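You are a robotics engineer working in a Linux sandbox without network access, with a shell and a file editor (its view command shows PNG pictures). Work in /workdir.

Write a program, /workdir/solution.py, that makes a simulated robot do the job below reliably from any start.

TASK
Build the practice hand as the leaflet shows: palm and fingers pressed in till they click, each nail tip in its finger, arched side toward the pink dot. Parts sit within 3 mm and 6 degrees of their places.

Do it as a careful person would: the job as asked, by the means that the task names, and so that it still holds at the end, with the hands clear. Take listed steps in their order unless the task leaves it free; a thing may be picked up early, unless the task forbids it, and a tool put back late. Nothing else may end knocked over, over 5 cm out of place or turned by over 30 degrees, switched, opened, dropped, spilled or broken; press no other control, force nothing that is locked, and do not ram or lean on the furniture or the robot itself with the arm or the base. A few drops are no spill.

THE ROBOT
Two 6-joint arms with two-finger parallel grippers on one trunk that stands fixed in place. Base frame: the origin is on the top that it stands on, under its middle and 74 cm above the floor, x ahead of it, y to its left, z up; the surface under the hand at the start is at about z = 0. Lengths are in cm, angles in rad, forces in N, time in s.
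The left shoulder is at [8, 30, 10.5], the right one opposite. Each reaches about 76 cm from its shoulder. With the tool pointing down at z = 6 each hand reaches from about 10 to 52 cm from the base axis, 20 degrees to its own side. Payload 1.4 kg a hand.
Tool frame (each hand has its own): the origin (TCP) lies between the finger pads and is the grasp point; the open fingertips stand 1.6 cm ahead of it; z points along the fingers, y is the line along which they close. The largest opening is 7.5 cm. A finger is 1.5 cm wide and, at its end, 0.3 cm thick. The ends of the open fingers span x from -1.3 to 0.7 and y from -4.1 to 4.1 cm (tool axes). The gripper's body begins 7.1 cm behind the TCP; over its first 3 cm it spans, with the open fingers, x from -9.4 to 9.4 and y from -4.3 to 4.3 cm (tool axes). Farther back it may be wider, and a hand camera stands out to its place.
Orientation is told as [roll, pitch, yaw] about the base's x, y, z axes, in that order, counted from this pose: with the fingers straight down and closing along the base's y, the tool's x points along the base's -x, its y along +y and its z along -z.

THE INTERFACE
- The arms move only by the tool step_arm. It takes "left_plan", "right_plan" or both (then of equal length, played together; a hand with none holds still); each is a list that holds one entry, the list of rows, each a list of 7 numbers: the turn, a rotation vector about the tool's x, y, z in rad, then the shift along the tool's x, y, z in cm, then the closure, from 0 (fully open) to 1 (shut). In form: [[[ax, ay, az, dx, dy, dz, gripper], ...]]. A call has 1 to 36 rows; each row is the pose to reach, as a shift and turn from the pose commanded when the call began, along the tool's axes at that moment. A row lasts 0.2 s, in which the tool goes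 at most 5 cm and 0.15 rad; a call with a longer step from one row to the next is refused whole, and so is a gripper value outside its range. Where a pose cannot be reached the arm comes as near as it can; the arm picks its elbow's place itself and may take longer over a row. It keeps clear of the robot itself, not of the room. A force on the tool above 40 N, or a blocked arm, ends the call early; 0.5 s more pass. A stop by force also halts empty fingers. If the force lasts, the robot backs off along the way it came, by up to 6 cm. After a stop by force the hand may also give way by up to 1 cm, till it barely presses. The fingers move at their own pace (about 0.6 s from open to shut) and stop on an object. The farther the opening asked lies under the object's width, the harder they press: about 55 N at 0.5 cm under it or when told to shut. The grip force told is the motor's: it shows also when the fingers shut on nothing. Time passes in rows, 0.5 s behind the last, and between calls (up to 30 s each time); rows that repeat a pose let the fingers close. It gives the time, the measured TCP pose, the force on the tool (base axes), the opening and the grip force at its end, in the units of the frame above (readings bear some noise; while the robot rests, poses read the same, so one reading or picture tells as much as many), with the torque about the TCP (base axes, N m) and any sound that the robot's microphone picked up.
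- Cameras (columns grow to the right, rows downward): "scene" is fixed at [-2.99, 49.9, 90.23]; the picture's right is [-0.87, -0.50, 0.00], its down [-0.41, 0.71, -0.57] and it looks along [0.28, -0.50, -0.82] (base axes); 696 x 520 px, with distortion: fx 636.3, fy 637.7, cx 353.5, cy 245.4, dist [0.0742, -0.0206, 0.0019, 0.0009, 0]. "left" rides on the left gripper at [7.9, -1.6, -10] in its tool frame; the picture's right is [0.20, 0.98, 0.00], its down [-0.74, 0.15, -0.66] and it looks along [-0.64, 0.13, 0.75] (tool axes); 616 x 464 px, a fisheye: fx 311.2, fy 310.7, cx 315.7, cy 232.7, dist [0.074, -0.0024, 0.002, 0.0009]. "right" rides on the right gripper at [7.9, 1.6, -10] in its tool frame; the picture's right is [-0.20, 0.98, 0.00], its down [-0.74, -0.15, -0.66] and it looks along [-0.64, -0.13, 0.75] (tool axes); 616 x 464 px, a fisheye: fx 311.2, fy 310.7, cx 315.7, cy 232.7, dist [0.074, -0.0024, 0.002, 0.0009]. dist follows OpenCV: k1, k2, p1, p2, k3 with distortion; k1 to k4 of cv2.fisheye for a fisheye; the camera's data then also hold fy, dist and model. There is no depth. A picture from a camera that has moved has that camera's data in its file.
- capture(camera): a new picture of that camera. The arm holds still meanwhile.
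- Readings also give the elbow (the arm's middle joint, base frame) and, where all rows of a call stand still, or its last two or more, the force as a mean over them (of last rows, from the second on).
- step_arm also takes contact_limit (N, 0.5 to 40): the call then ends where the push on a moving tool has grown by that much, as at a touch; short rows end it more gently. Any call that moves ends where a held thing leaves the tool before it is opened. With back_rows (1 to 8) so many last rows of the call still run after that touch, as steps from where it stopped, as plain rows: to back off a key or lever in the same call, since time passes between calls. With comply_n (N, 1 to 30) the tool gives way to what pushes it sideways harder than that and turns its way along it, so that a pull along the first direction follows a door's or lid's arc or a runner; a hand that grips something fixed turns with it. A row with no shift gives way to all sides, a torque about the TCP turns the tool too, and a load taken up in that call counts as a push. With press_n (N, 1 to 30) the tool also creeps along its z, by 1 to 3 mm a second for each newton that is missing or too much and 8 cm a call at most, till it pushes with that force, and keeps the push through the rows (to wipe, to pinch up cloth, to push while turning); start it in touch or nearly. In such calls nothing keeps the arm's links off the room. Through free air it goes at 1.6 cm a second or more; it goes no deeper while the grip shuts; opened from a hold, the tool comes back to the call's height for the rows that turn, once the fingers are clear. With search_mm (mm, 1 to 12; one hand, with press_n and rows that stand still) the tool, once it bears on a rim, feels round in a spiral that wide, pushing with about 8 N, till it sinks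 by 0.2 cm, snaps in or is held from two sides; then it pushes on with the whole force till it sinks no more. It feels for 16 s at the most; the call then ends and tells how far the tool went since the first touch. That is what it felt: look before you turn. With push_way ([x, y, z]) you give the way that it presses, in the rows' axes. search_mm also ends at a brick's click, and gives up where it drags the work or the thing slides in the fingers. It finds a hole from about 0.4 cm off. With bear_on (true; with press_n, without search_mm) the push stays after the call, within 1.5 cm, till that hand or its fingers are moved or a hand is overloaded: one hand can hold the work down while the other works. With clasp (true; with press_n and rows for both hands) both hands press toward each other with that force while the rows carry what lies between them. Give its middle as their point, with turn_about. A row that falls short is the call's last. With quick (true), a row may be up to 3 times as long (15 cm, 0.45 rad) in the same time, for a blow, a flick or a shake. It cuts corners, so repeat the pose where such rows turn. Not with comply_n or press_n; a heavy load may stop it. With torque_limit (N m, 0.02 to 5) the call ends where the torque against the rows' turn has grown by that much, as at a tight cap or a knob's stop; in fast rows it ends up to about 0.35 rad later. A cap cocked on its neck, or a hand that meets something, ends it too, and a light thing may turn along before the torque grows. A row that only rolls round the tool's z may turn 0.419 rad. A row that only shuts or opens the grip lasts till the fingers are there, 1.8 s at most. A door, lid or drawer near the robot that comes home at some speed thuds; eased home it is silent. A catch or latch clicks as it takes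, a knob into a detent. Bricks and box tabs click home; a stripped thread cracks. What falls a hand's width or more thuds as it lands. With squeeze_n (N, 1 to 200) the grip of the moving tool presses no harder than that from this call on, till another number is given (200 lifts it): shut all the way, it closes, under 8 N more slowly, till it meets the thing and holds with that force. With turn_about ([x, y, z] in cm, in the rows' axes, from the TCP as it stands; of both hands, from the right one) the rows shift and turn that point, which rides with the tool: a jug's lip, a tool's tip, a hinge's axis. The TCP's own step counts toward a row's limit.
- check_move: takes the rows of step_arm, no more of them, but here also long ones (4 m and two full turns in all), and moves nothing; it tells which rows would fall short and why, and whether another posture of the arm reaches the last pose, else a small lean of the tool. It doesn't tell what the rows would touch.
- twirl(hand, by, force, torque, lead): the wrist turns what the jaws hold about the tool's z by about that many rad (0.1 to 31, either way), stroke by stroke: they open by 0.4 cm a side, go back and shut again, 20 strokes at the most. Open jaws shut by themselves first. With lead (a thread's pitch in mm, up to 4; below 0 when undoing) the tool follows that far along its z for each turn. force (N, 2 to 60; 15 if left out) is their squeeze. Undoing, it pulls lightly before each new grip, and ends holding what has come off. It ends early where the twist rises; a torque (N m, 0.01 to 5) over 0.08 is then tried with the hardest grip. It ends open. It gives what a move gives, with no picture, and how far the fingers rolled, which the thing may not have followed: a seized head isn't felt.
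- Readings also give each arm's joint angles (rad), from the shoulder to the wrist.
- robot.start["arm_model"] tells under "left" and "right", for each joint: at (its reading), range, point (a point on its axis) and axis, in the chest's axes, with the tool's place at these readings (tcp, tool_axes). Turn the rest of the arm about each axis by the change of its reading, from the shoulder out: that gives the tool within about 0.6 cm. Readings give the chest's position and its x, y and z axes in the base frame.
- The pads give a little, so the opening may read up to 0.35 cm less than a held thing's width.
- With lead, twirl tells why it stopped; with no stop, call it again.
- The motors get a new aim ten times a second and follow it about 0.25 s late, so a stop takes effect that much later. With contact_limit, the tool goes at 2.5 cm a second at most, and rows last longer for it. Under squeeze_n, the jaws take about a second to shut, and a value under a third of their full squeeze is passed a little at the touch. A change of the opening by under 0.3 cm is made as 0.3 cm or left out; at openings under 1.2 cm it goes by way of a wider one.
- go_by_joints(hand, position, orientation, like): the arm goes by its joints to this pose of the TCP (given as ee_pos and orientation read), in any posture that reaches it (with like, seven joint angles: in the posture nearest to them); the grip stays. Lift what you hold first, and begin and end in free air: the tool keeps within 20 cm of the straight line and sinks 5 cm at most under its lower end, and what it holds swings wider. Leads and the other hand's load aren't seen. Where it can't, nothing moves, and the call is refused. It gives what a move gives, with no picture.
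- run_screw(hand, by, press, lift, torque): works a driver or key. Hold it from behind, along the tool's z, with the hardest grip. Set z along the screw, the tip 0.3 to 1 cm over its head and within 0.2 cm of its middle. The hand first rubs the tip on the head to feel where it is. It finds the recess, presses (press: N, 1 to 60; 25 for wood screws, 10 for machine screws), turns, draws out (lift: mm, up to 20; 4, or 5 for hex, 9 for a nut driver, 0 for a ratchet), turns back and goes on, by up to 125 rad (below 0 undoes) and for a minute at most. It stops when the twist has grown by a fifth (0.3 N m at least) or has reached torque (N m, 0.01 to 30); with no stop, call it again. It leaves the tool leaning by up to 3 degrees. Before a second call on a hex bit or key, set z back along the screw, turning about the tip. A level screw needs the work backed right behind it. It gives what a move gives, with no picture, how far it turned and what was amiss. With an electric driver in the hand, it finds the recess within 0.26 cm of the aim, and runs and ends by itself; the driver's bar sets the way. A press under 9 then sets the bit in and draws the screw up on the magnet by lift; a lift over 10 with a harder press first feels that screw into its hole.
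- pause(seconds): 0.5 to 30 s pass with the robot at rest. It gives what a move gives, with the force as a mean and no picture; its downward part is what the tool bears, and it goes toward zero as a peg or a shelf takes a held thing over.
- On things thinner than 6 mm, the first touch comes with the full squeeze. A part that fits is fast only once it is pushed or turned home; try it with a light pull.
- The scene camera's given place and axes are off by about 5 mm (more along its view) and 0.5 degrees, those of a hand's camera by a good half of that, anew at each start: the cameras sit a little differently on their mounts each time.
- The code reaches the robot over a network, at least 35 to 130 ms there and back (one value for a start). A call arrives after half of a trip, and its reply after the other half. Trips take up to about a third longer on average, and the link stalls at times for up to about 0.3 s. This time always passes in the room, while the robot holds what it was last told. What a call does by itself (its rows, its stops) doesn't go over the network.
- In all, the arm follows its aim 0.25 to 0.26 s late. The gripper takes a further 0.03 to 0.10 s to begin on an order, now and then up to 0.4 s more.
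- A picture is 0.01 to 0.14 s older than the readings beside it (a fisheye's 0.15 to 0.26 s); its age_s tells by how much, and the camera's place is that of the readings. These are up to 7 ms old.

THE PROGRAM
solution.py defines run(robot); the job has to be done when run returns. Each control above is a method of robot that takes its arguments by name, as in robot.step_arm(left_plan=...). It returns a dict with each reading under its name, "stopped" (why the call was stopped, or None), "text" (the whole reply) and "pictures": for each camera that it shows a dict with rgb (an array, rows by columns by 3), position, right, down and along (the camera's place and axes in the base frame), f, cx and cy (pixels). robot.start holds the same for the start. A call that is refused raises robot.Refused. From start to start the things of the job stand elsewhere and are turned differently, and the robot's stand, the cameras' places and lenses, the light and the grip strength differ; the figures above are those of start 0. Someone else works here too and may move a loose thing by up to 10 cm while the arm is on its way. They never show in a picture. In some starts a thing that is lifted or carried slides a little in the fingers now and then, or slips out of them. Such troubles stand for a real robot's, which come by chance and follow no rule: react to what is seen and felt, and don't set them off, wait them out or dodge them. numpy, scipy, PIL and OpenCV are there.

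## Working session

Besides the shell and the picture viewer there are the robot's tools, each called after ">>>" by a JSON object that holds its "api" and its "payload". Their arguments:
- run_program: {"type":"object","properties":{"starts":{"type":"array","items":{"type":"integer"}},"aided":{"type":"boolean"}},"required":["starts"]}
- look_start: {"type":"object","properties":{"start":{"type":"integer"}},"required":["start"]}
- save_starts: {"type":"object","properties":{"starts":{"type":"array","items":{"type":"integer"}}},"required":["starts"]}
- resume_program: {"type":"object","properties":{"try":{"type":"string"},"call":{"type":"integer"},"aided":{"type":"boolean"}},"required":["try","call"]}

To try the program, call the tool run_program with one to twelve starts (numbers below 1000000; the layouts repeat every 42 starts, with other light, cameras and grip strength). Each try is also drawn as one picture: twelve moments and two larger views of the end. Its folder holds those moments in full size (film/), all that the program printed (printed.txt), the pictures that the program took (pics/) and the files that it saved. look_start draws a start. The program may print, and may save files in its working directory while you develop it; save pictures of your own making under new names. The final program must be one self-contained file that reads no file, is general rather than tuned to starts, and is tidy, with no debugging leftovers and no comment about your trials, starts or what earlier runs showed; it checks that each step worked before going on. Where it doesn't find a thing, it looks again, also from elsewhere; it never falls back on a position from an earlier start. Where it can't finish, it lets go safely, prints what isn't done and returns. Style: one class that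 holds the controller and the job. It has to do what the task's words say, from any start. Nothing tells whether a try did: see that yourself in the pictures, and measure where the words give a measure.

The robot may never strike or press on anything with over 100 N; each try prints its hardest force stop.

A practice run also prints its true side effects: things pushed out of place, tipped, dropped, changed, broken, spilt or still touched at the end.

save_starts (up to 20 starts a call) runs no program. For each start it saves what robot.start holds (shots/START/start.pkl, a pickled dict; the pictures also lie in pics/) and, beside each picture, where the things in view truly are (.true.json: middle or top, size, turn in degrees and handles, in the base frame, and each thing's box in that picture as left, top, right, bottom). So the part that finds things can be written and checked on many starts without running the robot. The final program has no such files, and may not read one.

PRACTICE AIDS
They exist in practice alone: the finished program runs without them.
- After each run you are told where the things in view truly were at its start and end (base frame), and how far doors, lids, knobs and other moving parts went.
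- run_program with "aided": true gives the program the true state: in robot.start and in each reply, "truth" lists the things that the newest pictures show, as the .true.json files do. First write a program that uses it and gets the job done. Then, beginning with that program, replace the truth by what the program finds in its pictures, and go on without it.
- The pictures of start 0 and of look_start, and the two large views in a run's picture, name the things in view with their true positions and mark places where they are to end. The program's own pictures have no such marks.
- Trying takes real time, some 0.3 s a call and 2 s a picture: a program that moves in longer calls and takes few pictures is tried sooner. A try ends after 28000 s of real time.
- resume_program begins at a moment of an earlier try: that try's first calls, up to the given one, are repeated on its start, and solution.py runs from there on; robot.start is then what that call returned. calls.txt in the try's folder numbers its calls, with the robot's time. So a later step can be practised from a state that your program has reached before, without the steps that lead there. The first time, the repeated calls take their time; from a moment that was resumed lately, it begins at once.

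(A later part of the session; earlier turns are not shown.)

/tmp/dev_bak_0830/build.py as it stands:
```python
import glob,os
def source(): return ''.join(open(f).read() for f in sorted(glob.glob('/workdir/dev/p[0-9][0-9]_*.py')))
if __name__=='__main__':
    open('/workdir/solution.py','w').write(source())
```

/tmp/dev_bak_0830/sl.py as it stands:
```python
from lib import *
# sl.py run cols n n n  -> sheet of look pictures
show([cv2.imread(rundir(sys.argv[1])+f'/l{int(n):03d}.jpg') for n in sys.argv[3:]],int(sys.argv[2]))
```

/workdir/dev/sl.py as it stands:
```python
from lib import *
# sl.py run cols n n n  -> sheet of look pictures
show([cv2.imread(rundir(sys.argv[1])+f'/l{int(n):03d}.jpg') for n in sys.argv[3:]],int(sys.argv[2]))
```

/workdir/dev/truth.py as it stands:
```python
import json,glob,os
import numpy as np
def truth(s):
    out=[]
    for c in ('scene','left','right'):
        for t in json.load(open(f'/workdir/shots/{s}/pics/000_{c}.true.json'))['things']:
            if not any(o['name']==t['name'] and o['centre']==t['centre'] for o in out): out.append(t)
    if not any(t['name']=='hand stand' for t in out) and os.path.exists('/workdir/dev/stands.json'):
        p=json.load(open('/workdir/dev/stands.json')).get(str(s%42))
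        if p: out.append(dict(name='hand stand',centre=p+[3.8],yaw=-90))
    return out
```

```bash
cd /workdir/dev; cat p55_look.py p57_find.py
```

```text
    # ------------------------------------------------------------ looking

    def balance(self, pic):
        """Sets a camera's white from the green of the table."""
        x, y = grid(np.arange(5.0, 55), np.arange(-45.0, 55))
        pixels = project(pic, app(inv(self.where(self.cameras[pic["name"]])), np.c_[x, y, 0 * x]))
        colours = sample(cv2.blur(pic["rgb"].astype(np.float32), (5, 5)), pixels[None, in_picture(pic, pixels)])[0]
        colours = colours[colours[:, 1] > 0.6 * np.percentile(colours[:, 1], 90)]
        redness = chroma(colours)[:, 0]
        table = np.median(colours[redness < np.percentile(redness, 10) + 0.06], 0)
        red, yellow = TONES[TABLE]
        self.gains[pic["name"]] = (124 * np.exp([red, 0, red / 2 - yellow]) - 4) / table

    def calibrate_cameras(self):
        """Finds how each hand's camera sits from its own jaws, at two openings."""
        for closure in (0.5, 0.0):
            for arm in self.arms.values():
                arm.closure = closure
            self.play({hand: [arm.aim] * 5 for hand, arm in self.arms.items()})
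            for hand, arm in self.arms.items():
                pic = self.capture(hand)
                for _ in range(2):
                    self.accept(self.match([pic], [arm]))

    def share_seen(self, arm, eyes, points, hiding):
        """For camera poses, the share of the points that neither the gripper nor the given balls hide."""
        local, pic = app(inv(eyes), points), self.lenses[arm.name]
        seen = in_picture(pic, project(pic, local), 20) & ~behind_balls(local, carried(inv(eyes), hiding))
        for opening in (arm.opening - 0.8, arm.opening + 0.8):
            ahead = depth(unit(local).reshape(-1, 3), gripper_mesh(opening), inv(self.cameras[arm.name].T))
            seen &= ahead.reshape(seen.shape) > norm(local)
        return seen.mean(-1)

    def viewpoints(self, arm, points, reach, dips, ignore=(), partner=None, count=4000):
        """Free postures whose camera looks at some points: joints, camera poses and the share seen."""
        heading, dip, roll, far, x, y = self.rng.uniform([-np.pi, dips[0], -np.pi, reach[0], -0.15, -0.25],
                                                         [np.pi, dips[1], np.pi, reach[1], 0.5, 0.25], (count, 6)).T
        R = rz(heading) @ ry(dip + np.pi / 2) @ rz(roll)
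        eyes = pose(R @ rx(-x) @ ry(y), points.mean(0) - far[:, None] * R[:, :, 2])
        q = self.joints_for(arm, eyes @ inv(self.cameras[arm.name].T))
        k = np.flatnonzero(margin(q) > 0.08)[:400]
        k = k[self.room(arm, q[k], partner=None if partner is None else np.vstack(partner)) > 2.5][:150] if len(k) else k
        if not len(k):
            return q[k], eyes[k], far[k]
        other = self.other(arm)
        hiding = [carried(self.where(t), t.kind.balls) for t in self.found() if not any(t is i for i in ignore)]
        hiding = np.vstack(hiding + [self.arm_balls(other, other.q) if partner is None else partner[1]])
        hiding = hiding[norm(hiding[:, :3] - points.mean(0)) < reach[1] + 4]
        return q[k], eyes[k], self.share_seen(arm, eyes[k], points, hiding)

    def settle(self):
        self.read(self.robot.pause(seconds=0.6))

    def watch(self, arm, points, reach, dips, ignore=(), partner=None, prefer=None):
        """Takes an arm's camera to where it sees some points well; prefer(ways) rates the sides to look from."""
        q, eyes, share = self.viewpoints(arm, points, reach, dips, ignore, partner, 8000)
        ways = eyes[:, :3, 3] - points.mean(0)
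        merit = 3 * share - 0.06 * norm(ways) - 0.1 * norm(q - arm.q) + (prefer(unit(ways)) if prefer else 0)
        for k in np.argsort(-merit)[:4]:
            if share[k] > 0.5:
                way = self.route(arm, q[k])
                if way is not None:
                    return self.follow({arm.name: way})
        return False

    @staticmethod
    def quality(fit, *bodies):
        """How well the outlines of bodies lie on edges, from 0 to 1; a short outline counts for less."""
        items = [item for item in fit.items if any(item.body is body for body in bodies)]
        return sum(item.score * item.count for item in items) / (6 + sum(item.count for item in items))

    def explain(self, pics, body, about, story, start):
        """Fits pictures under one story of what has moved, beginning from a change of the estimate."""
        self.loosen(body, story.doubt)
        for thing in about:
            if thing.parent is None and thing is not body:
                self.loosen(thing, story.nudged * np.array([1, 1, 0, 0, 0, 0.2]))
        for pic in pics:
            offsets = self.arms[pic["name"]].slot.start + np.arange(6)
            self.spread[offsets, offsets] += story.astray ** 2
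        self.correct(start)
        fit = self.match(pics, [body, *about], start)
        flaws = sum(max(0.7 - item.score, 0) * min(item.count / 150, 1) for item in fit.items)
        merit = self.quality(fit, body) - 0.5 * flaws - story.price - 0.0015 * fit.strain
        return SimpleNamespace(merit=merit, fit=fit, story=story, change=start + fit.change, memory=self.memory())

    def recognise(self, pics, body, about, doubt, wider=()):
        """Takes in what pictures show of a body and those about it.

        It may have moved as far as `doubt` says. While that fits badly, less likely stories are tried: the
        things about it were nudged, the arms are astray, or one of the `wider` doubts holds.
        """
        def story(doubt, price, nudged=0.0, astray=0.0, scatter=0.0):
            return SimpleNamespace(doubt=doubt, price=price, nudged=nudged, astray=astray, scatter=scatter)

        self.snapshot(pics, body, about, doubt, wider)  # DEV
        stories = [story(0.03 * doubt, 0), story(doubt, 0.015), story(doubt, 0.03, 0.25), None, story(doubt, 0.03, astray=0.008),
                   story(doubt, 0.05, 1.0), story(doubt, 0.05, astray=0.025), story(doubt, 0.015, scatter=1), None]
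        for k, wide in enumerate(wider):
            stories += [story(wide, 0.04, scatter=1)] + [None] * (k % 2)
        memory, best = self.memory(), None
        for attempt, told in enumerate(stories):
            start = np.zeros(len(self.spread)) if told else best.change.copy()
            start[body.slot] += self.rng.multivariate_normal(np.zeros(6), (told or best.story).doubt) * (told.scatter if told else 0.2)
            trial = self.explain(pics, body, about, told or best.story, start)
            self.recall(memory)
            best = trial if best is None or trial.merit > best.merit else best
            if best.merit > (0.62 if attempt < 8 else 0.5) and best.fit.strain < (30 if attempt < 8 else 60):
                break
        self.recall(best.memory)
        self.seen(pics, best.fit, body, f"{attempt}{'n' * (best.story.nudged > 0)}{'a' * (best.story.astray > 0)}")  # DEV
        if self.quality(best.fit, body) < 0.44:
            self.recall(memory)
            return False
        self.accept(best.fit)
        self.fit = best.fit
        return True

    def check_arch(self, part):
        """Weighs up, look by look, to which side a nail that has lain loose is arched; its ends tell."""
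        memory, fits = self.memory(), []
        for roll in (0, np.pi):
            self.reframe(part, pose(rz(roll)))
            self.loosen(part, [0.05, 0.05, 0.1, 0.01, 0.01, 0.05])
            fits.append(self.match(self.fit.pics, [part]))
            self.recall(memory)
        part.arched += self.quality(fits[0], part) - self.quality(fits[1], part)
        print('   arch %.2f %.2f -> %.2f' % (self.quality(fits[0], part), self.quality(fits[1], part), part.arched))  # DEV
        if part.arched < 0:
            self.reframe(part, pose(rz(np.pi)))
            part.arched, part.home = -part.arched, False
            raise Trouble(f"the {part.name} is arched the other way")

    def check_roll(self, part):
        """Tries a finger that has lain loose at several rolls in the latest pictures; the ledge at its tip tells."""
        if part.arched < 0.3:
            self.check_arch(part)
        if not part.may_have_rolled:
            return
        memory, tried = self.memory(), []
        for roll in np.arange(0, 6, np.pi / (4 if part.parent is None else 2)):
            self.reframe(part, pose(rz(roll)))
            self.loosen(part, [0.01, 0.01, 0.02, 0.005, 0.005, 0.25])
            fit = self.match(self.fit.pics, [part])
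            merit = sum(item.count * (item.score - 0.35) for item in fit.items) - ROLL_MARGIN * (roll > 0)
            tried.append(SimpleNamespace(roll=roll, merit=merit, fit=fit, memory=self.memory()))
            self.recall(memory)
        best = max(tried, key=lambda trial: trial.merit)
        print('   roll', [round(t.merit + ROLL_MARGIN - tried[0].merit) for t in tried[1:]])  # DEV
        if best is not tried[0]:
            self.recall(best.memory)
            self.accept(best.fit)
            raise Trouble(f"the {part.name} is turned another way")
        rival = max(trial.merit for trial in tried if np.cos(trial.roll) < 0.1)
        part.may_have_rolled = part.parent is None or best.merit - rival < 3 * ROLL_MARGIN

    def shows(self, body):
        """Whether the latest pictures leave it open that a body is where it is thought to be."""
        items = [item for item in self.fit.items if item.body is body]
        return sum(item.count for item in items) < 40 or self.quality(self.fit, body) > 0.3

    def study(self, arms, body, about, doubt, wider=()):
        self.settle()
        return self.recognise([self.capture(arm.name) for arm in arms], body, about, doubt, wider)

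    def family(self, body):
        """The things that belong with a body: all that stands on the same thing on the table."""
        while body.parent is not None and not self.is_arm(body.parent):
            body = body.parent
        return [thing for thing in self.found() if self.rides_on(thing, body)]

    # ------------------------------------------------------------ finding

    def hidden(self, pic, points, near, support=None):
        """Pixels of points, and which of them are out of sight, far off or over 14 cm from `near`."""
        eye = self.where(self.cameras[pic["name"]])
        balls = [self.arm_balls(arm, arm.q)[:JAW_BALLS if arm.name == pic["name"] else None] for arm in self.arms.values()]
        balls += [carried(self.where(t), t.kind.balls) for t in self.found() if t is not support] + [filled(ROBOT_BODY)]
        balls = carried(inv(eye), np.vstack(balls) + [0, 0, 0, 0.35]).astype(np.float32)
        local = app(inv(eye), points).astype(np.float32)
        pixels = project(pic, local)
        hidden = ~in_picture(pic, pixels) | (local[:, 2] < 1) | (norm(local) > 2 * eye[2, 3])
        if near is not None:
            hidden |= norm((points - near)[:, :2]) > 14
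        if support is not None:
            hidden |= distance(placed(support.kind.prisms, self.where(support))[0], points) > 4
        for k in np.array_split(np.flatnonzero(~hidden), 20):
            hidden[k] = behind_balls(local[k], balls)
        return pixels, hidden

    def flattened(self, pic, near, support):
        """A picture laid flat on the table or on a support's top: the height, the colours and which cells show."""
        level = 0.0 if support is None else 2 * support.kind.prisms[0].half[2]
        pixels, hidden = self.hidden(pic, np.stack(grid(TABLE_X, TABLE_Y, [level]), -1), near, support)
        shape = len(TABLE_X), len(TABLE_Y)
        return level, sample(pic["soft"], pixels.reshape(*shape, 2)), ~hidden.reshape(shape)

    def supports(self):
        return [thing for thing in self.found() if thing.name in SUPPORTS]

    def lay_found(self, thing, T, far, turned):
        solids = [placed(support.kind.prisms, self.where(support))[0] for support in self.supports()]
        leaning = thing.fell and gap_to_prisms(carried(T, thing.kind.balls), solids) < 0.4
        self.lay(thing, T, far, turned, 0.01 if thing.kind.slot is None else 2.5 * turned, 0.15 if leaning else 0.004)
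        thing.may_have_rolled, thing.arched = thing.kind.rolls, 0.0 if thing.kind.tamps else np.inf

    def toward_dot(self, pic, T):
        """Turns a pose of the stand to where its pink dot shows; None if it doesn't."""
        poses = T @ pose(rz(np.radians(range(0, 360, 3))))
        pixels = project(pic, app(inv(self.where(self.cameras[pic["name"]])) @ poses, oval(0.5, 0.9, 1.37, 0, -4.42, 8)))
        pink = (likeness(sample(pic["soft"], pixels), PINK) * in_picture(pic, pixels)).mean(1)
        return None if pink.max() < 0.4 else poses[pink.argmax() * (pink[0] < 0.6 * pink.max())]

    def check_dot(self, pic, stand):
        turned = self.toward_dot(pic, stand.T)
        if turned is not None and not np.allclose(turned, stand.T):
            print('   dot', fmt(twist(inv(stand.T) @ turned)))  # DEV
            self.reframe(stand, inv(stand.T) @ turned)
            self.loosen(stand, 0.1 * np.eye(6)[5])

    def search(self, pic, things, near=None):
        """Looks for things on the table in a picture, all over it or within 14 cm of a point.

        Earlier finds vie with the new ones, unless the picture shows their place from near by.
        """
        self.snapshot([pic], things, near, None)  # DEV
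        eye, finds = self.where(self.cameras[pic["name"]])[:3, 3], []
        before = [thing.T if thing.parent is None else None for thing in things]
        for thing in things:
            thing.T, thing.sure = None, False
        maps = [self.flattened(pic, near, support) for support in [None] + self.supports() * any(t.fell for t in things)]
        for thing, last in zip(things, before):
            if last is not None and (near is None or self.hidden(pic, app(last, thing.kind.balls[:, :3]), near)[1].mean() > 0.3):
                finds.append((thing.merit * (near is None), 1.0, thing, last))
            tried = []
            for level, colours, shown in maps if thing.fell else maps[:1]:
                signs = (evidence(colours, thing.kind.tone) * shown).astype(np.float32)
                tried += [(score, shift(0, 0, level) @ T) for score, T in candidates(signs, thing.kind, eye - level * Z)]
            for score, T in [(score, self.toward_dot(pic, T)) for score, T in tried[:3]] if thing.name == "stand" else tried:
                if T is not None:
                    self.lay_found(thing, T, 0.3, 0.12)
                    family = self.family(thing)
                    fit = self.match([pic], family)
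                    quality = np.mean([self.quality(fit, thing), self.quality(fit, *family)])
                    finds.append((score + 2 * quality, quality, thing, T @ nudge(fit.change[thing.slot])))
            thing.T = None
        for merit, quality, thing, T in sorted(finds, key=lambda find: -find[0]):
            taken = [s for other in self.found() for s in placed(other.kind.prisms, self.where(other))]
            if thing.T is None and quality > 0.58 and gap_to_prisms(carried(T, thing.kind.balls), taken) > -0.4:
                self.lay_found(thing, T, 0.4, 0.05)
                thing.merit = merit
        self.searched(pic, things, finds)  # DEV

    def search_leaflet(self, pic):
        """The leaflet is a printed sheet behind the stand; it leans back from an edge with bare table before it."""
        self.snapshot([pic], 'leaflet')  # DEV
        light, green = np.log(pic["soft"].mean(-1) + 15), greenness(pic["soft"])
        printed = cv2.blur((abs(cv2.GaussianBlur(light, (0, 0), 2.5) - light) > 0.1).astype(np.float32), (31, 31))
        signs = np.dstack([(1 - green) * np.clip(15 * printed - 0.3, -0.3, 1) - green, green]).astype(np.float32)
        x, up = grid(np.linspace(-20, 20, 7), [0.8, 4, 9, 15])
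        sheet = np.c_[x, np.outer(up, [np.sin(0.47), np.cos(0.47)])]
        border = np.vstack([np.c_[np.linspace(-21, 21, 12), np.full(12, -1.0), np.zeros(12)],
                            [[x, y, 0] for x in (-22.5, 22.5) for y in (0, 1, 2)]])
        into, best = inv(self.where(self.cameras[pic["name"]])), np.array([0, 19, 0])
        for spans, counts in (([48, 15, 0.45], (49, 31, 19)), ([2, 1.5, 0.06], (11, 11, 11))):
            places = best + np.stack(grid(*[np.linspace(-span, span, n) for span, n in zip(spans, counts)]), -1)
            poses, scores = self.things["stand"].T @ pose(rz(places[:, 2]), places * [1, 1, 0]), 0
            for layer, points in enumerate((sheet, border)):
                pixels = project(pic, app(into @ poses, points))
                scores = scores + (sample(signs, pixels)[..., layer] * in_picture(pic, pixels)).mean(1)
            scores *= unit(inv(into @ poses)[:, :3, 3]) @ rx(-0.47) @ Y < -0.4
            best = places[scores.argmax()]
        return scores.max(), poses[scores.argmax()]

    def find_leaflet(self):
        best = (0.0, self.things["stand"].T @ shift(20, 20, 0))
        for arm in [self.arms["right"], self.arms["left"]] * 2:
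            points = app(best[1], np.stack(grid([-23, -10, 10, 23], [0], [0, 10]), -1))
            if self.watch(arm, points, (32, 48), (0.3, 0.9), prefer=lambda ways: -ways @ best[1][:3, 1]):
                self.settle()
                pic = self.capture(arm.name)
                best = max(best, self.search_leaflet(pic), key=lambda find: find[0])
                self.leaflet_seen(pic, best)  # DEV
            self.park(arm)
            if best[0] > 1.6:
                break
        if best[0] > 1.2:
            self.lay(self.things["leaflet"], best[1], 1.0, 0.04)
            self.unseen = [s for s in self.unseen if s is not LEAFLET_ZONE]

    def look_at(self, points, reach, dips, ignore=(), prefer=None):
        """A picture of some points by the nearest free hand that can see them; None if none can."""
        for arm in sorted(self.arms.values(), key=lambda arm: norm(points.mean(0) - shoulder(arm.name))):
            if arm.held is None:
                self.park(self.other(arm))
                self.ready_jaws(arm, max(arm.opening, 3.0))
                if self.watch(arm, points, reach, dips, ignore, prefer=prefer):
                    self.settle()
                    return self.capture(arm.name)
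        return None

    def hunt(self, things, first):
        """Looks over the table from one place after another, beginning near a point, till things are found."""
        spots = sorted(np.stack(grid([14.0, 34, 54], [-36.0, -12, 12, 36], [0]), -1), key=lambda spot: norm(spot - first))
        for spot in [first * [1, 1, 0]] + spots * 2:
            missing = [thing for thing in things if thing.T is None]
            pic = missing and self.look_at(spot + oval(10, 10, 0, count=8), (26, 36), (0.8, 1.5))
            missing += [t for t in self.found() if t.parent is None and not t.sure and t.kind.tone != GREY
                        and any(t.kind.tone == lost.kind.tone for lost in missing)]
            for group in ([t for t in missing if not t.kind.holds], [t for t in missing if t.kind.holds]):
                if pic and group:
                    self.search(pic, group)

    def locate(self, part):
        """Makes sure of a part's place from near by, and hunts for it if it isn't there."""
        def there(pic):
            return (self.is_found(part) and (part is root or self.recognise([pic], root, self.family(root), SLIGHT))
                    and self.recognise([pic], part, self.family(part), SLIGHT, [JARRED] * 12 * (part is not root)))

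        for attempt in range(6):
            root = part.parent or part
            if not self.is_found(root):
                self.hunt([root], root.last)
            if not self.is_found(root):
                break
            root.last = self.where(root)[:3, 3]
            T, by_its_end = self.where(part), part is root and bool(part.kind.tamps)
            pic = self.look_at(app(T, part.kind.balls[:, :3]), (16 - 3 * by_its_end, 24 + 3 * attempt),
                               (0.6, 1.4) if part is root else (0.35, 0.8), self.family(part),
                               lambda ways: by_its_end * (2 * abs(ways @ T[:3, 2]) - 0.3 * ways @ T[:3, 2]))
            if pic is None:
                continue
            if part is root or not there(pic):
                twins = [t for t in self.things.values() if t.parent is None and t is not root and t.kind.slot is not None]
                self.search(pic, [root] + twins * (root.kind.slot is not None), root.last)
                if not there(pic):
                    if attempt >= 2 and part is not root and self.is_found(part):
                        self.lose(part)
                    continue
            root.sure = True
            return self.check_roll(part)
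        raise Trouble(f"the {part.name} wasn't found", 5)

    def calibrate_arm(self, arm):
        """Learns an arm's errors by looking at the stand from several sides."""
        stand, sides = self.things["stand"], []
        for _ in range(9):
            points = app(self.where(stand), np.vstack([oval(6, 6, 1, count=8), [[0, 0, 7], [0, -4.4, 1.5]]]))
            if len(sides) < 5 and self.watch(arm, points, (20, 30), (0.5, 1.4), [stand], prefer=lambda ways: 2 * np.min(
                    [norm(ways - side) for side in sides or [-Z]], 0)):
                self.settle()
                pic = self.capture(arm.name)
                self.snapshot([pic], stand, [], 'cal'); self.shots += 1  # DEV
                fit = self.match([pic], [stand])
                self.correct(fit.change)
                again = self.match([pic], [stand], fit.change)
                print('   cal', arm.name, '%.2f %.0f' % (self.quality(again, stand), again.strain))  # DEV
                if self.quality(again, stand) > 0.6:
                    self.accept(again)
                    self.check_dot(pic, stand)
                    sides.append(unit(self.where(self.cameras[arm.name])[:3, 3] - points.mean(0)))
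                else:
                    self.correct(-fit.change)
        self.park(arm)

    def survey(self):
        """Calibrates the cameras and the arms, and finds all the things."""
        for hand in SIDE:
            self.balance(self.develop(hand, self.lenses[hand]))
        self.follow({hand: np.vstack([self.line(arm, shift(-3, 0, 5) @ self.where(arm)), self.rest_postures(arm)[0]])
                     for hand, arm in self.arms.items()})
        self.calibrate_cameras()
        stand = self.things["stand"]
        self.hunt([stand], np.array([32.0, 8, 0]))
        if stand.T is None:
            raise Trouble("the stand wasn't found")
        self.lay(stand, stand.T, 2.5, 0.08)
        self.unseen = [LOW_THINGS, LEAFLET_ZONE, *placed([BACK_WALL], stand.T)]
        for arm in self.arms.values():
            self.park(self.other(arm))
            self.calibrate_arm(arm)
        stand.sure = True
        self.find_leaflet()
        self.hunt([thing for thing in self.things.values() if thing.parent is None and thing.name != "leaflet"], stand.T[:3, 3])
        self.unseen = [s for s in self.unseen if s is not LOW_THINGS]
```

```bash
cd /workdir/dev; cat b_drop.py; sed -n 570,625p ../runs/042_start168/log.txt | cut -c1-260
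```

```text
import sys; sys.path.insert(0,'/workdir/dev')
from dev import *
class B(Dev):
    dropped=(); which=lambda s,n:'nail' in n
    def pick(s,arm,part,hold):
        Dev.pick(s,arm,part,hold)
        if part.name in s.dropped or not s.which(part.name): return
        s.dropped+=(part.name,); r=np.random.default_rng(start_no()*7+len(s.dropped))
        for _ in range(200):
            T=shift(*r.uniform([-7,-7,0],[7,7,7]))@s.where(arm)@pose(rexp(r.normal(0,0.2,3))); q=s.joints_for(arm,T)
            if margin(q)>0.1 and s.room(arm,q)>1.5: break
        s.travel(arm,q); s.lose(part); arm.held=arm.hold=None; s.set_jaws(arm,min(arm.opening+1.5,7.5)); s.settle()
        raise Trouble('DROPPED')
def job(robot):
    s=B(Counter(robot)); s.survey(); s.checkpoint('survey')
    for name in ['purple nail','yellow nail','teal nail']:
        try: s.mount(s.things[name])
        except Trouble as e: print(e)
        s.stand_clear(); s.robot.capture(camera='scene'); t=s.robot.true[name+' tip'][0]; f=s.robot.true['finger rack'][0]
        print('== checkpoint',name); print('RES',name,s.things[name].home,t['centre'],t['yaw']-f['yaw'],t['tilt'],'t',s.reply['time'])
def run(robot): quiet(lambda: job(robot),14)
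   close_in miss 0 [  0.579   0.105 -15.945]
teal nail: the jaws don't get to the teal nail
shove right 11.1 [-0.472  4.351  0.   ] ( 24.0  -0.0  25.7| 0.5 -62.4 -0.5)
      look 165 teal n q0.65 try8a strain 3 r:teal72/53
   close_in miss 2.2 [23.449 15.625 -2.741]
   close_in miss 2.2 [ 6.559  4.641 -0.117]
   close_in miss 2.2 [1.291 0.729 0.996]
   close_in miss 0 [ 6.363  1.31  -7.579]
   close_in miss 0 [  3.127   1.149 -10.653]
   close_in miss 0 [  1.938  -0.021 -11.392]
   close_in miss 0 [ -5.905   2.554 -18.067]
teal nail: the jaws don't get to the teal nail
pick teal nail right 7.6 tool z [0. 1. 0.] y [1. 0. 0.]
      look 166 teal n q0.67 try0 strain 1 r:teal74/62
   close_in miss 2.2 [27.995 -1.006 -5.76 ]
   close_in miss 2.2 [ 7.465 -1.379 -0.702]
   close_in miss 2.2 [1.992 0.386 0.668]
   close_in miss 0 [  3.478  -1.526 -16.078]
   close_in miss 0 [ -0.105  -0.161 -15.854]
   close_in miss 0 [  0.936  -0.082 -15.79 ]
   close_in miss 0 [ -0.61    0.92  -15.857]
teal nail: the jaws don't get to the teal nail
pick teal nail right 8.7 tool z [0. 1. 0.] y [1. 0. 0.]
      look 167 teal n q0.66 try8a strain 7 r:teal72/62
   close_in miss 2.2 [27.631 -1.594 -6.608]
   close_in miss 2.2 [ 7.622  0.479 -1.054]
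   close_in miss 2.2 [ 1.697 -0.172  1.973]
   close_in miss 0 [  3.101  -1.741 -17.645]
   close_in miss 0 [  0.191   0.421 -17.673]
   close_in miss 0 [  0.292   0.073 -17.744]
   close_in miss 0 [ -0.147  -1.224 -17.987]
teal nail: the jaws don't get to the teal nail
shove left 23.1 [-1.372  4.42   0.   ] ( 15.8  -0.0  26.7| 0.5 -49.0 -0.4)
      look 168 teal n q0.66 try8a strain 4 l:teal71/80
   close_in miss 2.2 [-0.761  0.988  0.1  ]
   close_in miss 0 [  3.91   -2.725 -17.193]
   close_in miss 0 [  3.55    1.69  -17.448]
   close_in miss 0 [  1.668  -3.099 -20.015]
      ! 1101 step_arm stopped in row 4 (left hand): the force on the tool passed its limit at 209 N (the readings are from after the stop); the commanded pose is now the measured one {'stopped in row 4 (left hand)': 'the force on the tool passed its limit at 2
   close_in miss 0 [ 11.563 -11.28  -47.015]
teal nail: the jaws don't get to the teal nail
shove left 23.4 [-3.522  3.816  0.   ] (  8.0  -0.5  32.1| 0.2 10.5  0.1)
      look 169 teal n q0.02 try8 strain 0 l:teal2/71
teal nail: the teal nail isn't where it was
      search 170 
      search 171 teal +1.8/66,1.8/66
      search 172 teal +1.7/69,1.6/58
      look 173 teal n q0.68 try0 strain 0 r:teal79/35
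   arch 0.68 0.58 -> 0.10
shove left 24.5 [3.036 4.034 0.   ] (  3.5   0.0  32.4|-0.0 -4.0  0.0)
      look 174 teal n q0.69 try6a strain 3 l:teal80/38
   arch 0.69 0.60 -> 0.19
   close_in miss 2.2 [-1.231 -0.232  0.319]
   close_in miss 0 [-0.537  0.616 -0.825]
      search 175 teal +0.0/100
      look 176 teal n q0.12 try8 strain 0 
```

```bash
cd /workdir/dev; cat dev.py whole.py build.py; ls ../runs/042_start168 | head -30
```

```text
from lib import *
from truth import truth
def truth_things(tr):
    "name -> world pose, in my frames"
    out={}; R=lambda t:rz(t['yaw']*d2r); med=[]
    for t in tr:
        n=t['name']; c=np.array(t['centre'],float); flat=pose(R(t),[c[0],c[1],0])
        if n=='hand stand': out['stand']=flat
        elif 'leaflet' in n: out['leaflet']=flat@shift(0,-9.65,0)
        elif 'rack' in n or n=='wrist piece': out[n]=flat
        elif n=='wrist cuff': out['cuff']=flat
        elif n=='palm': out[n]=pose(R(t)@rx(1.655),c)@shift(1.3,0,-4)
        elif n=='thumb': out[n]=pose(R(t)@rx(86*d2r)@rz(.18),c)@shift(.55,0,-2.2)
        elif n=='short finger': out[n]=pose(R(t)@rx(-np.pi/2),c)@shift(0,0,-2.2)
        elif 'nail' in n and 'tip rack' not in out: out['tip rack']=flat@shift(-3.4*(list(NAIL_TONES).index(n.split()[0])-2),0,0)
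    return out
KID={id(k):n for n,k in KINDS.items()}
class Pick(pickle.Pickler):
    def persistent_id(s,o): return KID.get(id(o))
class Unpick(pickle.Unpickler):
    def persistent_load(s,n): return KINDS[n]
def snap(run,n,cls=None):
    d,P,args=Unpick(open(rundir(run)+f'/s{int(n):03d}.pkl','rb')).load(); cls=cls or Quiet; s=cls.__new__(cls); vars(s).update(d); s.snapping=False
    for t in s.things.values(): vars(t).setdefault('missed',0)
    pics=[s.develop(p['name'],dict(p,rgb=cv2.imdecode(p['png'],1))) for p in P]; s.lenses={h:pics[0] for h in SIDE}; return s,pics,args
class Counter:
    def __init__(s,robot,n=0): s.r=robot; s.n=n; s.start=robot.start; s.Refused=robot.Refused; s.true={}
    def __getattr__(s,k):
        f=getattr(s.r,k)
        def g(**kw):
            s.n+=1; r=f(**kw)
            for n in {t['name'] for t in r.get('truth') or ()}: s.true[n]=[t for t in r['truth'] if t['name']==n]
            new={x:r[x] for x in r if x not in s.start and x not in('truth','pictures','text','taken') and 'mean' not in x and 'joints allow' not in x and 'so far' not in x}
            if new or r.get('stopped'): print('      !',s.n,k,r.get('stopped'),new)
            return r
        return g
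class Dev(HandBuilder):
    n=0
    def save_pic(s,pic,tag,**kw):
        d={k:v for k,v in pic.items() if k not in('soft','items','balls')}; cam=s.cameras[pic['name']]
        d.update(tag=tag,eye=s.where(cam),mount=cam.T,gains=s.gains[pic['name']],arms={h:dict(q=a.q,aim=a.aim,opening=a.opening,T=s.where(a)) for h,a in s.arms.items()},things={t.name:s.where(t) for t in s.found()},time=s.reply['time'],**kw)
        pickle.dump(d,open(f'p{s.n:03d}.pkl','wb')); s.n+=1
    shots=0
    def snapshot(s,pics,*args):
        if pics[0] is None or not s.snapping: return
        d={k:v for k,v in vars(s).items() if k not in('robot','fit','lenses','reply')}
        P=[dict({k:v for k,v in p.items() if k not in('soft','items','balls','rgb')},png=cv2.imencode('.png',p['rgb'])[1]) for p in pics]
        with open(f's{s.shots+1:03d}.pkl','wb') as f: Pick(f).dump((d,P,args))
    snapping=True
    def seen(s,pics,fit,body,attempt):
        q=s.quality(fit,body); s.shots+=1
        print(f'      look {s.shots} {body.name[:6]} q{q:.2f} try{attempt} strain {fit.strain:.0f}',' '.join(f'{i.pic["name"][0]}:{i.body.name[:4]}{i.score*100:.0f}/{i.count}' for i in fit.items if i.count>15))
        ims=[]
        for p in pics:
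            c=project(p,app(inv(s.where(s.cameras[p['name']]))@s.where(body),body.kind.mesh.corners)); m=(c.max(0)+c.min(0))/2; r=max((c.max(0)-c.min(0)).max()*0.6,55)
            m=np.clip(m,r if r<230 else 230,[616-min(r,230),464-min(r,230)])
            ims.append(draw(p,fit.items,400,np.r_[m-r,m+r],f'{s.shots} {p["name"]}',rad=10))
        cv2.imwrite(f'l{s.shots:03d}.jpg',sheet(ims,2))
    def overlay(s,pic,text):
        s.shots+=1; items=[i for i in s.stage(pic) if not s.is_arm(i.body)]; cv2.imwrite(f'l{s.shots:03d}.jpg',draw(pic,items,616,[0,0,616,464],f'{s.shots} {text}',rad=8))
    def searched(s,pic,things,finds):
        s.overlay(pic,'search'); out=[]
        for t in things:
            f=sorted([x[:2] for x in finds if x[2] is t])[::-1]
            if f: out.append(t.name[:5]+('+' if t.T is not None else '-')+','.join('%.1f/%.0f'%(a,b*100) for a,b in f[:2]))
        print(f'      search {s.shots}',' '.join(out))
    def leaflet_seen(s,pic,best):
        t=s.things['leaflet']; t.T=best[1]; s.overlay(pic,'leaflet'); t.T=None; print(f'      leaflet {s.shots} {best[0]:.2f}')
    def compare(s,tr):
        W=truth_things(tr); out=[]
        for n,t in s.things.items():
            if t.parent is not None: continue
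            if t.T is None: out.append(n[:5]+':LOST')
            elif n in W:
                c=t.kind.mesh.corners.mean(0); out.append('%s:%.1f,%.0f'%(n[:5],norm(app(t.T,c)-app(W[n],c)),min(norm(rlog((inv(W[n])@t.T@M)[:3,:3])) for M in t.kind.turns)/d2r))
        print('errors',' '.join(out))
    def from_truth(s,tr):
        W=truth_things(tr)
        s.unseen=[]
        for n,k in KINDS.items():
            if n in W: s.lay(s.things[n],W[n],0.3,0.04)
        for n,(rack,T) in RACKED.items():
            if rack in W: s.put(s.things[n],s.things[rack],T,IN_SEAT)
    def checkpoint(s,tag):
        d={k:v for k,v in vars(s).items() if k not in('robot','fit')}; d['calls']=s.robot.n; f=open(f'c_{tag.replace(" ","_")}.pkl','wb'); Pick(f).dump(d); f.close(); print(f'== checkpoint {tag}: call {s.robot.n} t={s.reply["time"]:.0f}',flush=True)
        if tag=='survey': s.compare(truth(start_no()%42))
        elif tag in SEATS and s.robot.true: print('   TRUE',tag,s.true_offset(tag),'stand',s.robot.true['hand stand'][0]['centre'][:2],s.robot.true['hand stand'][0]['yaw'])
    def true_offset(s,n,raw=False):
        T=truth_things(s.robot.true['hand stand'])['stand']; name={'cuff':'wrist cuff','index finger':'medium finger','ring finger':'medium finger','middle finger':'long finger'}.get(n,n+' tip'*('nail' in n))
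        seat=lambda n: np.eye(4) if n=='stand' else seat(SEATS[n].base)@SEATS[n].T
        c=KINDS[n].mesh.corners; c=app(seat(n),(c.max(0)+c.min(0))/2)
        if name not in s.robot.true: return '?'
        t=min(s.robot.true[name],key=lambda t:norm(app(inv(T),t['centre'])-c)); yaw=t['yaw']-s.robot.true['hand stand'][0]['yaw']
        v=np.r_[10*(app(inv(T),t['centre'])-c),(yaw+90)%180-90 if n in('cuff','wrist piece') else (yaw+180)%360-180,min(t['tilt'],180-t['tilt']) if n in('cuff','wrist piece') else t['tilt']]
        return v if raw else '%.0f,%.0f,%.0f/%.0f/%.0f'%tuple(v)
    def verdict(s):
        s.robot.capture(camera='scene'); print(' END',' '.join(n[:3]+':'+s.true_offset(n) for n in SEATS))
        V={n:s.true_offset(n,True) for n in SEATS}; print('ODD',' '.join(n[:3]+':'+s.true_offset(n) for n,v in V.items() if isinstance(v,str) or norm(v[:3])>1.9 or abs(v[3])>3 or v[4]>1))
    @classmethod
    def restore(c,robot,run,tag):
        s=c.__new__(c); d=Unpick(open(rundir(run)+f'/c_{tag.replace(" ","_")}.pkl','rb')).load(); s.robot=Counter(robot,d.pop('calls')); vars(s).update(d)
        for t in s.things.values(): t.kind=KINDS[t.name]
        return s
class Quiet(Dev):
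    def seen(s,pics,fit,body,attempt): s.last=(s.quality(fit,body),attempt,fit)
    def searched(s,pic,things,finds): s.finds=finds
def start_no(): return int(os.getcwd().split('start')[-1])
def quiet(f,keep=14):
    "full log to log.txt, only the gist to stdout"
    import contextlib,traceback
    with open('log.txt','w',buffering=1) as o, contextlib.redirect_stdout(o):
        try: f()
        except Exception: traceback.print_exc(file=o)
    L=open('log.txt').read().splitlines()
    print('\n'.join([l[:110] for l in L if not l.startswith((' ','==','pick','held','errors','shove','R '))][-keep:]))
import sys; sys.path.insert(0,'/workdir/dev')
from dev import *
def job(robot):
    s=Dev(Counter(robot)); s.build(); s.verdict()
def run(robot):
    quiet(lambda: job(robot),8)
import glob
def source():
    s=''.join(open(f).read() for f in sorted(glob.glob('/workdir/dev/p[0-9][0-9]_*.py')))
    return ''.join(l for l in s.splitlines(True) if not l.rstrip().endswith('# DEV'))
if __name__=='__main__':
    open('/workdir/solution.py','w').write(source())
c_survey.pkl
calls.txt
film
film.png
l001.jpg
l012.jpg
l013.jpg
l014.jpg
l015.jpg
l016.jpg
l017.jpg
l018.jpg
l019.jpg
l020.jpg
l021.jpg
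l022.jpg
l023.jpg
l024.jpg
l025.jpg
l026.jpg
l027.jpg
l028.jpg
l029.jpg
l030.jpg
l031.jpg
l032.jpg
l033.jpg
l034.jpg
l035.jpg
l036.jpg
```

```bash
cd /workdir/dev; sed -n 520,572p ../runs/042_start168/log.txt | cut -c1-160; python sl.py 042_start168 4 160 161 162 163 164 165 166 167 168 169 170 171
```

```text
      ! 940 step_arm stopped in row 5 (left hand): the held thing left the tool; the commanded pose is now the measured one {'stopped in row 5 (left hand)': 'th
yellow nail: the yellow nail slipped out of the left hand
the yellow nail couldn't be put in its place
== checkpoint yellow nail
RES yellow nail False [12.6, 0.6, 0.2] 155.0 90 t 2192.7
pick teal nail right 0.9 tool z [-0.342  0.    -0.94 ] y [ 0. -1.  0.]
      look 154 tip ra q0.81 try0 strain 8 r:tip 84/201 r:teal67/41 r:red 75/42 r:blue69/34
   close_in miss 2.2 [-16.121  22.692   3.194]
   close_in miss 2.2 [-3.51   5.954  2.39 ]
   close_in miss 2.2 [0.037 1.81  1.54 ]
   close_in miss 0 [-1.665  1.092 -0.919]
   close_in miss 0 [ 0.38   0.072 -0.131]
   grasp width 0.23 0.32
      look 155 tip ra q0.82 try8 strain 43 r:tip 84/238 r:red 71/83 r:blue69/75
      look 156 tip ra q0.07 tryj0.00 strain 0 r:tip 7/171 r:red 6/59 r:blue3/45
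      look 157 tip ra q0.04 tryj0.95 strain 0 r:tip 5/185 r:red 2/68 r:blue3/79
   jam [17. 12.]
teal nail: DROPPED
      search 158 
      search 159 teal +1.7/63,1.7/63
      search 160 teal +1.7/62,1.7/62
      look 161 teal n q0.64 try8 strain 0 r:teal68/87
   arch 0.64 0.42 -> 0.22
pick teal nail left 5.9 tool z [0. 1. 0.] y [1. 0. 0.]
      look 162 teal n q0.65 try0 strain 2 l:teal71/70
   arch 0.65 0.60 -> 0.27
   close_in miss 2.2 [ 0.373  0.158 -0.854]
   close_in miss 0 [  0.068  -0.583 -15.794]
   close_in miss 0 [ -0.158   1.344 -15.645]
   close_in miss 0 [  0.618  -0.281 -15.647]
   close_in miss 0 [  0.399   0.572 -15.767]
teal nail: the jaws don't get to the teal nail
pick teal nail right 6.1 tool z [0. 1. 0.] y [1. 0. 0.]
      look 163 teal n q0.64 try0 strain 1 r:teal71/55
   arch 0.67 0.64 -> 0.30
   close_in miss 2.2 [28.466 -0.623 -6.226]
   close_in miss 2.2 [6.963 0.179 0.427]
   close_in miss 2.2 [ 2.606 -0.466  0.567]
   close_in miss 0 [  4.223  -2.909 -14.962]
   close_in miss 0 [ -0.501   2.01  -15.332]
   close_in miss 0 [ -0.574   0.402 -15.312]
   close_in miss 0 [ -0.408  -0.673 -15.537]
teal nail: the jaws don't get to the teal nail
pick teal nail left 7.2 tool z [0. 1. 0.] y [1. 0. 0.]
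      look 164 teal n q0.63 try0 strain 3 l:teal69/73
   arch 0.64 0.58 -> 0.35
   close_in miss 2.2 [-0.227  0.298 -0.237]
   close_in miss 0 [  0.502  -0.115 -15.983]
   close_in miss 0 [  0.325   1.197 -15.997]
   close_in miss 0 [ -0.061  -0.623 -15.861]
   close_in miss 0 [  0.579   0.105 -15.945]
teal nail: the jaws don't get to the teal nail
shove right 11.1 [-0.472  4.351  0.   ] ( 24.0  -0.0  25.7| 0.5 -62.4 -0.5)
```

View /workdir/out/a.png

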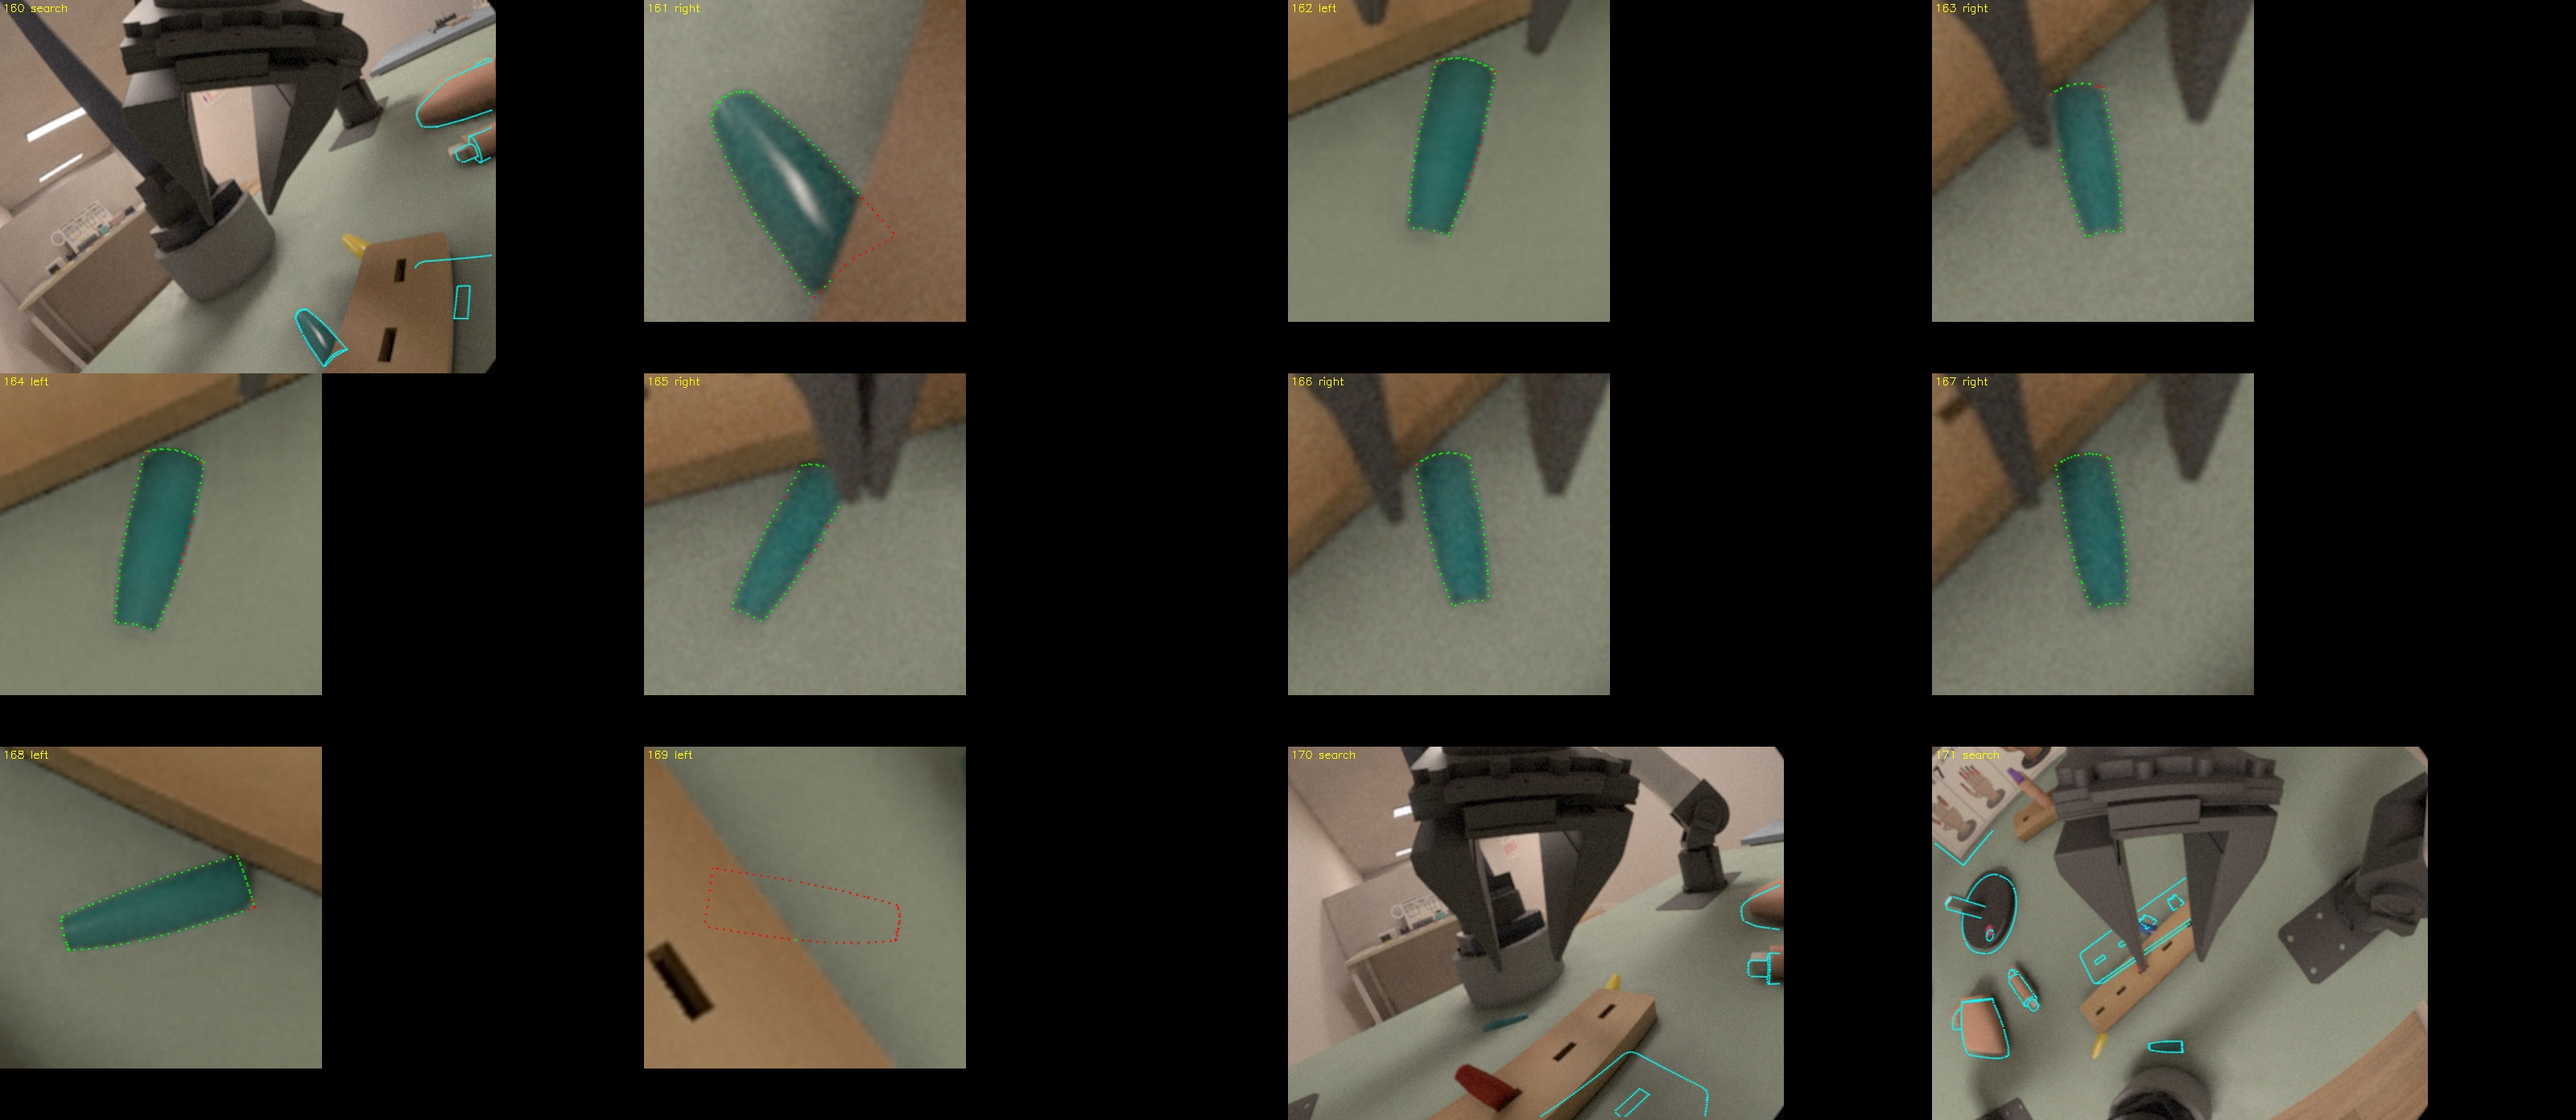

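```bash
cd /workdir/dev; python sl.py 042_start168 4 154 155 156 157; grep -n "jam \[" ../runs/04[12]_*/log.txt | cut -c1-80; grep -n -B3 "jam \[" ../runs/042_start168/log.txt | cut -c1-150
```

```text
../runs/041_start160/log.txt:36:   jam [478. 429.]
../runs/041_start160/log.txt:47:   jam [390. 433.]
../runs/041_start160/log.txt:58:   jam [468. 399.]
../runs/041_start160/log.txt:69:   jam [202. 187.]
../runs/041_start160/log.txt:80:   jam [212. 245.]
../runs/041_start160/log.txt:91:   jam [200. 153.]
../runs/041_start160/log.txt:102:   jam [477. 470.]
../runs/041_start160/log.txt:113:   jam [491. 317.]
../runs/041_start160/log.txt:124:   jam [496. 379.]
../runs/041_start160/log.txt:135:   jam [530. 529.]
../runs/041_start160/log.txt:147:   jam [567. 566.]
../runs/041_start160/log.txt:158:   jam [437. 412.]
../runs/041_start160/log.txt:169:   jam [323. 317.]
../runs/041_start160/log.txt:180:   jam [322. 218.]
../runs/041_start160/log.txt:191:   jam [308. 186.]
../runs/041_start160/log.txt:202:   jam [343. 226.]
../runs/041_start164/log.txt:30:   jam [342. 317.]
../runs/041_start164/log.txt:50:   jam [18. 17.]
../runs/041_start166/log.txt:35:   jam [451. 419.]
../runs/041_start166/log.txt:46:   jam [416. 450.]
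../runs/041_start166/log.txt:57:   jam [444. 396.]
../runs/041_start166/log.txt:68:   jam [272. 271.]
../runs/041_start166/log.txt:79:   jam [244. 176.]
../runs/041_start166/log.txt:90:   jam [263. 136.]
../runs/041_start166/log.txt:101:   jam [493. 480.]
../runs/041_start166/log.txt:113:   jam [459. 459.]
../runs/041_start166/log.txt:124:   jam [468. 465.]
../runs/041_start166/log.txt:135:   jam [614. 588.]
../runs/041_start166/log.txt:146:   jam [578. 576.]
../runs/041_start166/log.txt:157:   jam [574. 489.]
../runs/041_start166/log.txt:169:   jam [535. 572.]
../runs/041_start166/log.txt:180:   jam [272. 262.]
../runs/041_start166/log.txt:191:   jam [103. 100.]
../runs/041_start166/log.txt:202:   jam [281. 274.]
../runs/041_start173/log.txt:39:   jam [476. 464.]
../runs/041_start173/log.txt:51:   jam [281. 389.]
../runs/041_start173/log.txt:62:   jam [464. 380.]
../runs/041_start173/log.txt:73:   jam [220. 190.]
../runs/041_start173/log.txt:84:   jam [247. 247.]
../runs/041_start173/log.txt:96:   jam [156. 113.]
../runs/041_start173/log.txt:108:   jam [442. 399.]
../runs/041_start173/log.txt:119:   jam [287. 155.]
../runs/041_start173/log.txt:130:   jam [473. 409.]
../runs/041_start173/log.txt:141:   jam [480. 449.]
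../runs/041_start173/log.txt:152:   jam [501. 501.]
../runs/041_start173/log.txt:163:   jam [455. 416.]
../runs/041_start173/log.txt:174:   jam [543. 548.]
../runs/041_start173/log.txt:185:   jam [310. 229.]
../runs/041_start173/log.txt:196:   jam [287. 250.]
../runs/041_start173/log.txt:207:   jam [298. 234.]
../runs/042_start168/log.txt:37:   jam [139. 123.]
../runs/042_start168/log.txt:272:   jam [262. 219.]
../runs/042_start168/log.txt:536:   jam [17. 12.]
../runs/042_start171/log.txt:40:   jam [234. 207.]
../runs/042_start171/log.txt:74:   jam [202. 170.]
../runs/042_start171/log.txt:245:   jam [52. 39.]
../runs/042_start180/log.txt:33:   jam [231. 211.]
../runs/042_start180/log.txt:188:   jam [188. 111.]
../runs/042_start180/log.txt:416:   jam [205. 172.]
../runs/042_start182/log.txt:39:   jam [140. 111.]
../runs/042_start182/log.txt:75:   jam [224. 193.]
../runs/042_start182/log.txt:99:   jam [237. 173.]
34-      look 28 tip ra q0.81 try0 strain 1 r:tip 84/159
35-      look 29 tip ra q0.82 tryj0.00 strain 0 r:tip 85/164
36-      look 30 tip ra q0.76 tryj0.51 strain 20 r:tip 79/170
37:   jam [139. 123.]
--
269-      look 92 tip ra q0.82 try0 strain 2 r:tip 84/193 r:teal77/76 r:red 79/62
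270-      look 93 tip ra q0.82 tryj0.00 strain 2 r:tip 85/193 r:teal76/71 r:red 77/59
271-      look 94 tip ra q0.63 tryj0.54 strain 17 r:tip 65/194 r:teal75/73 r:red 80/59
272:   jam [262. 219.]
--
533-      look 155 tip ra q0.82 try8 strain 43 r:tip 84/238 r:red 71/83 r:blue69/75
534-      look 156 tip ra q0.07 tryj0.00 strain 0 r:tip 7/171 r:red 6/59 r:blue3/45
535-      look 157 tip ra q0.04 tryj0.95 strain 0 r:tip 5/185 r:red 2/68 r:blue3/79
536:   jam [17. 12.]
```

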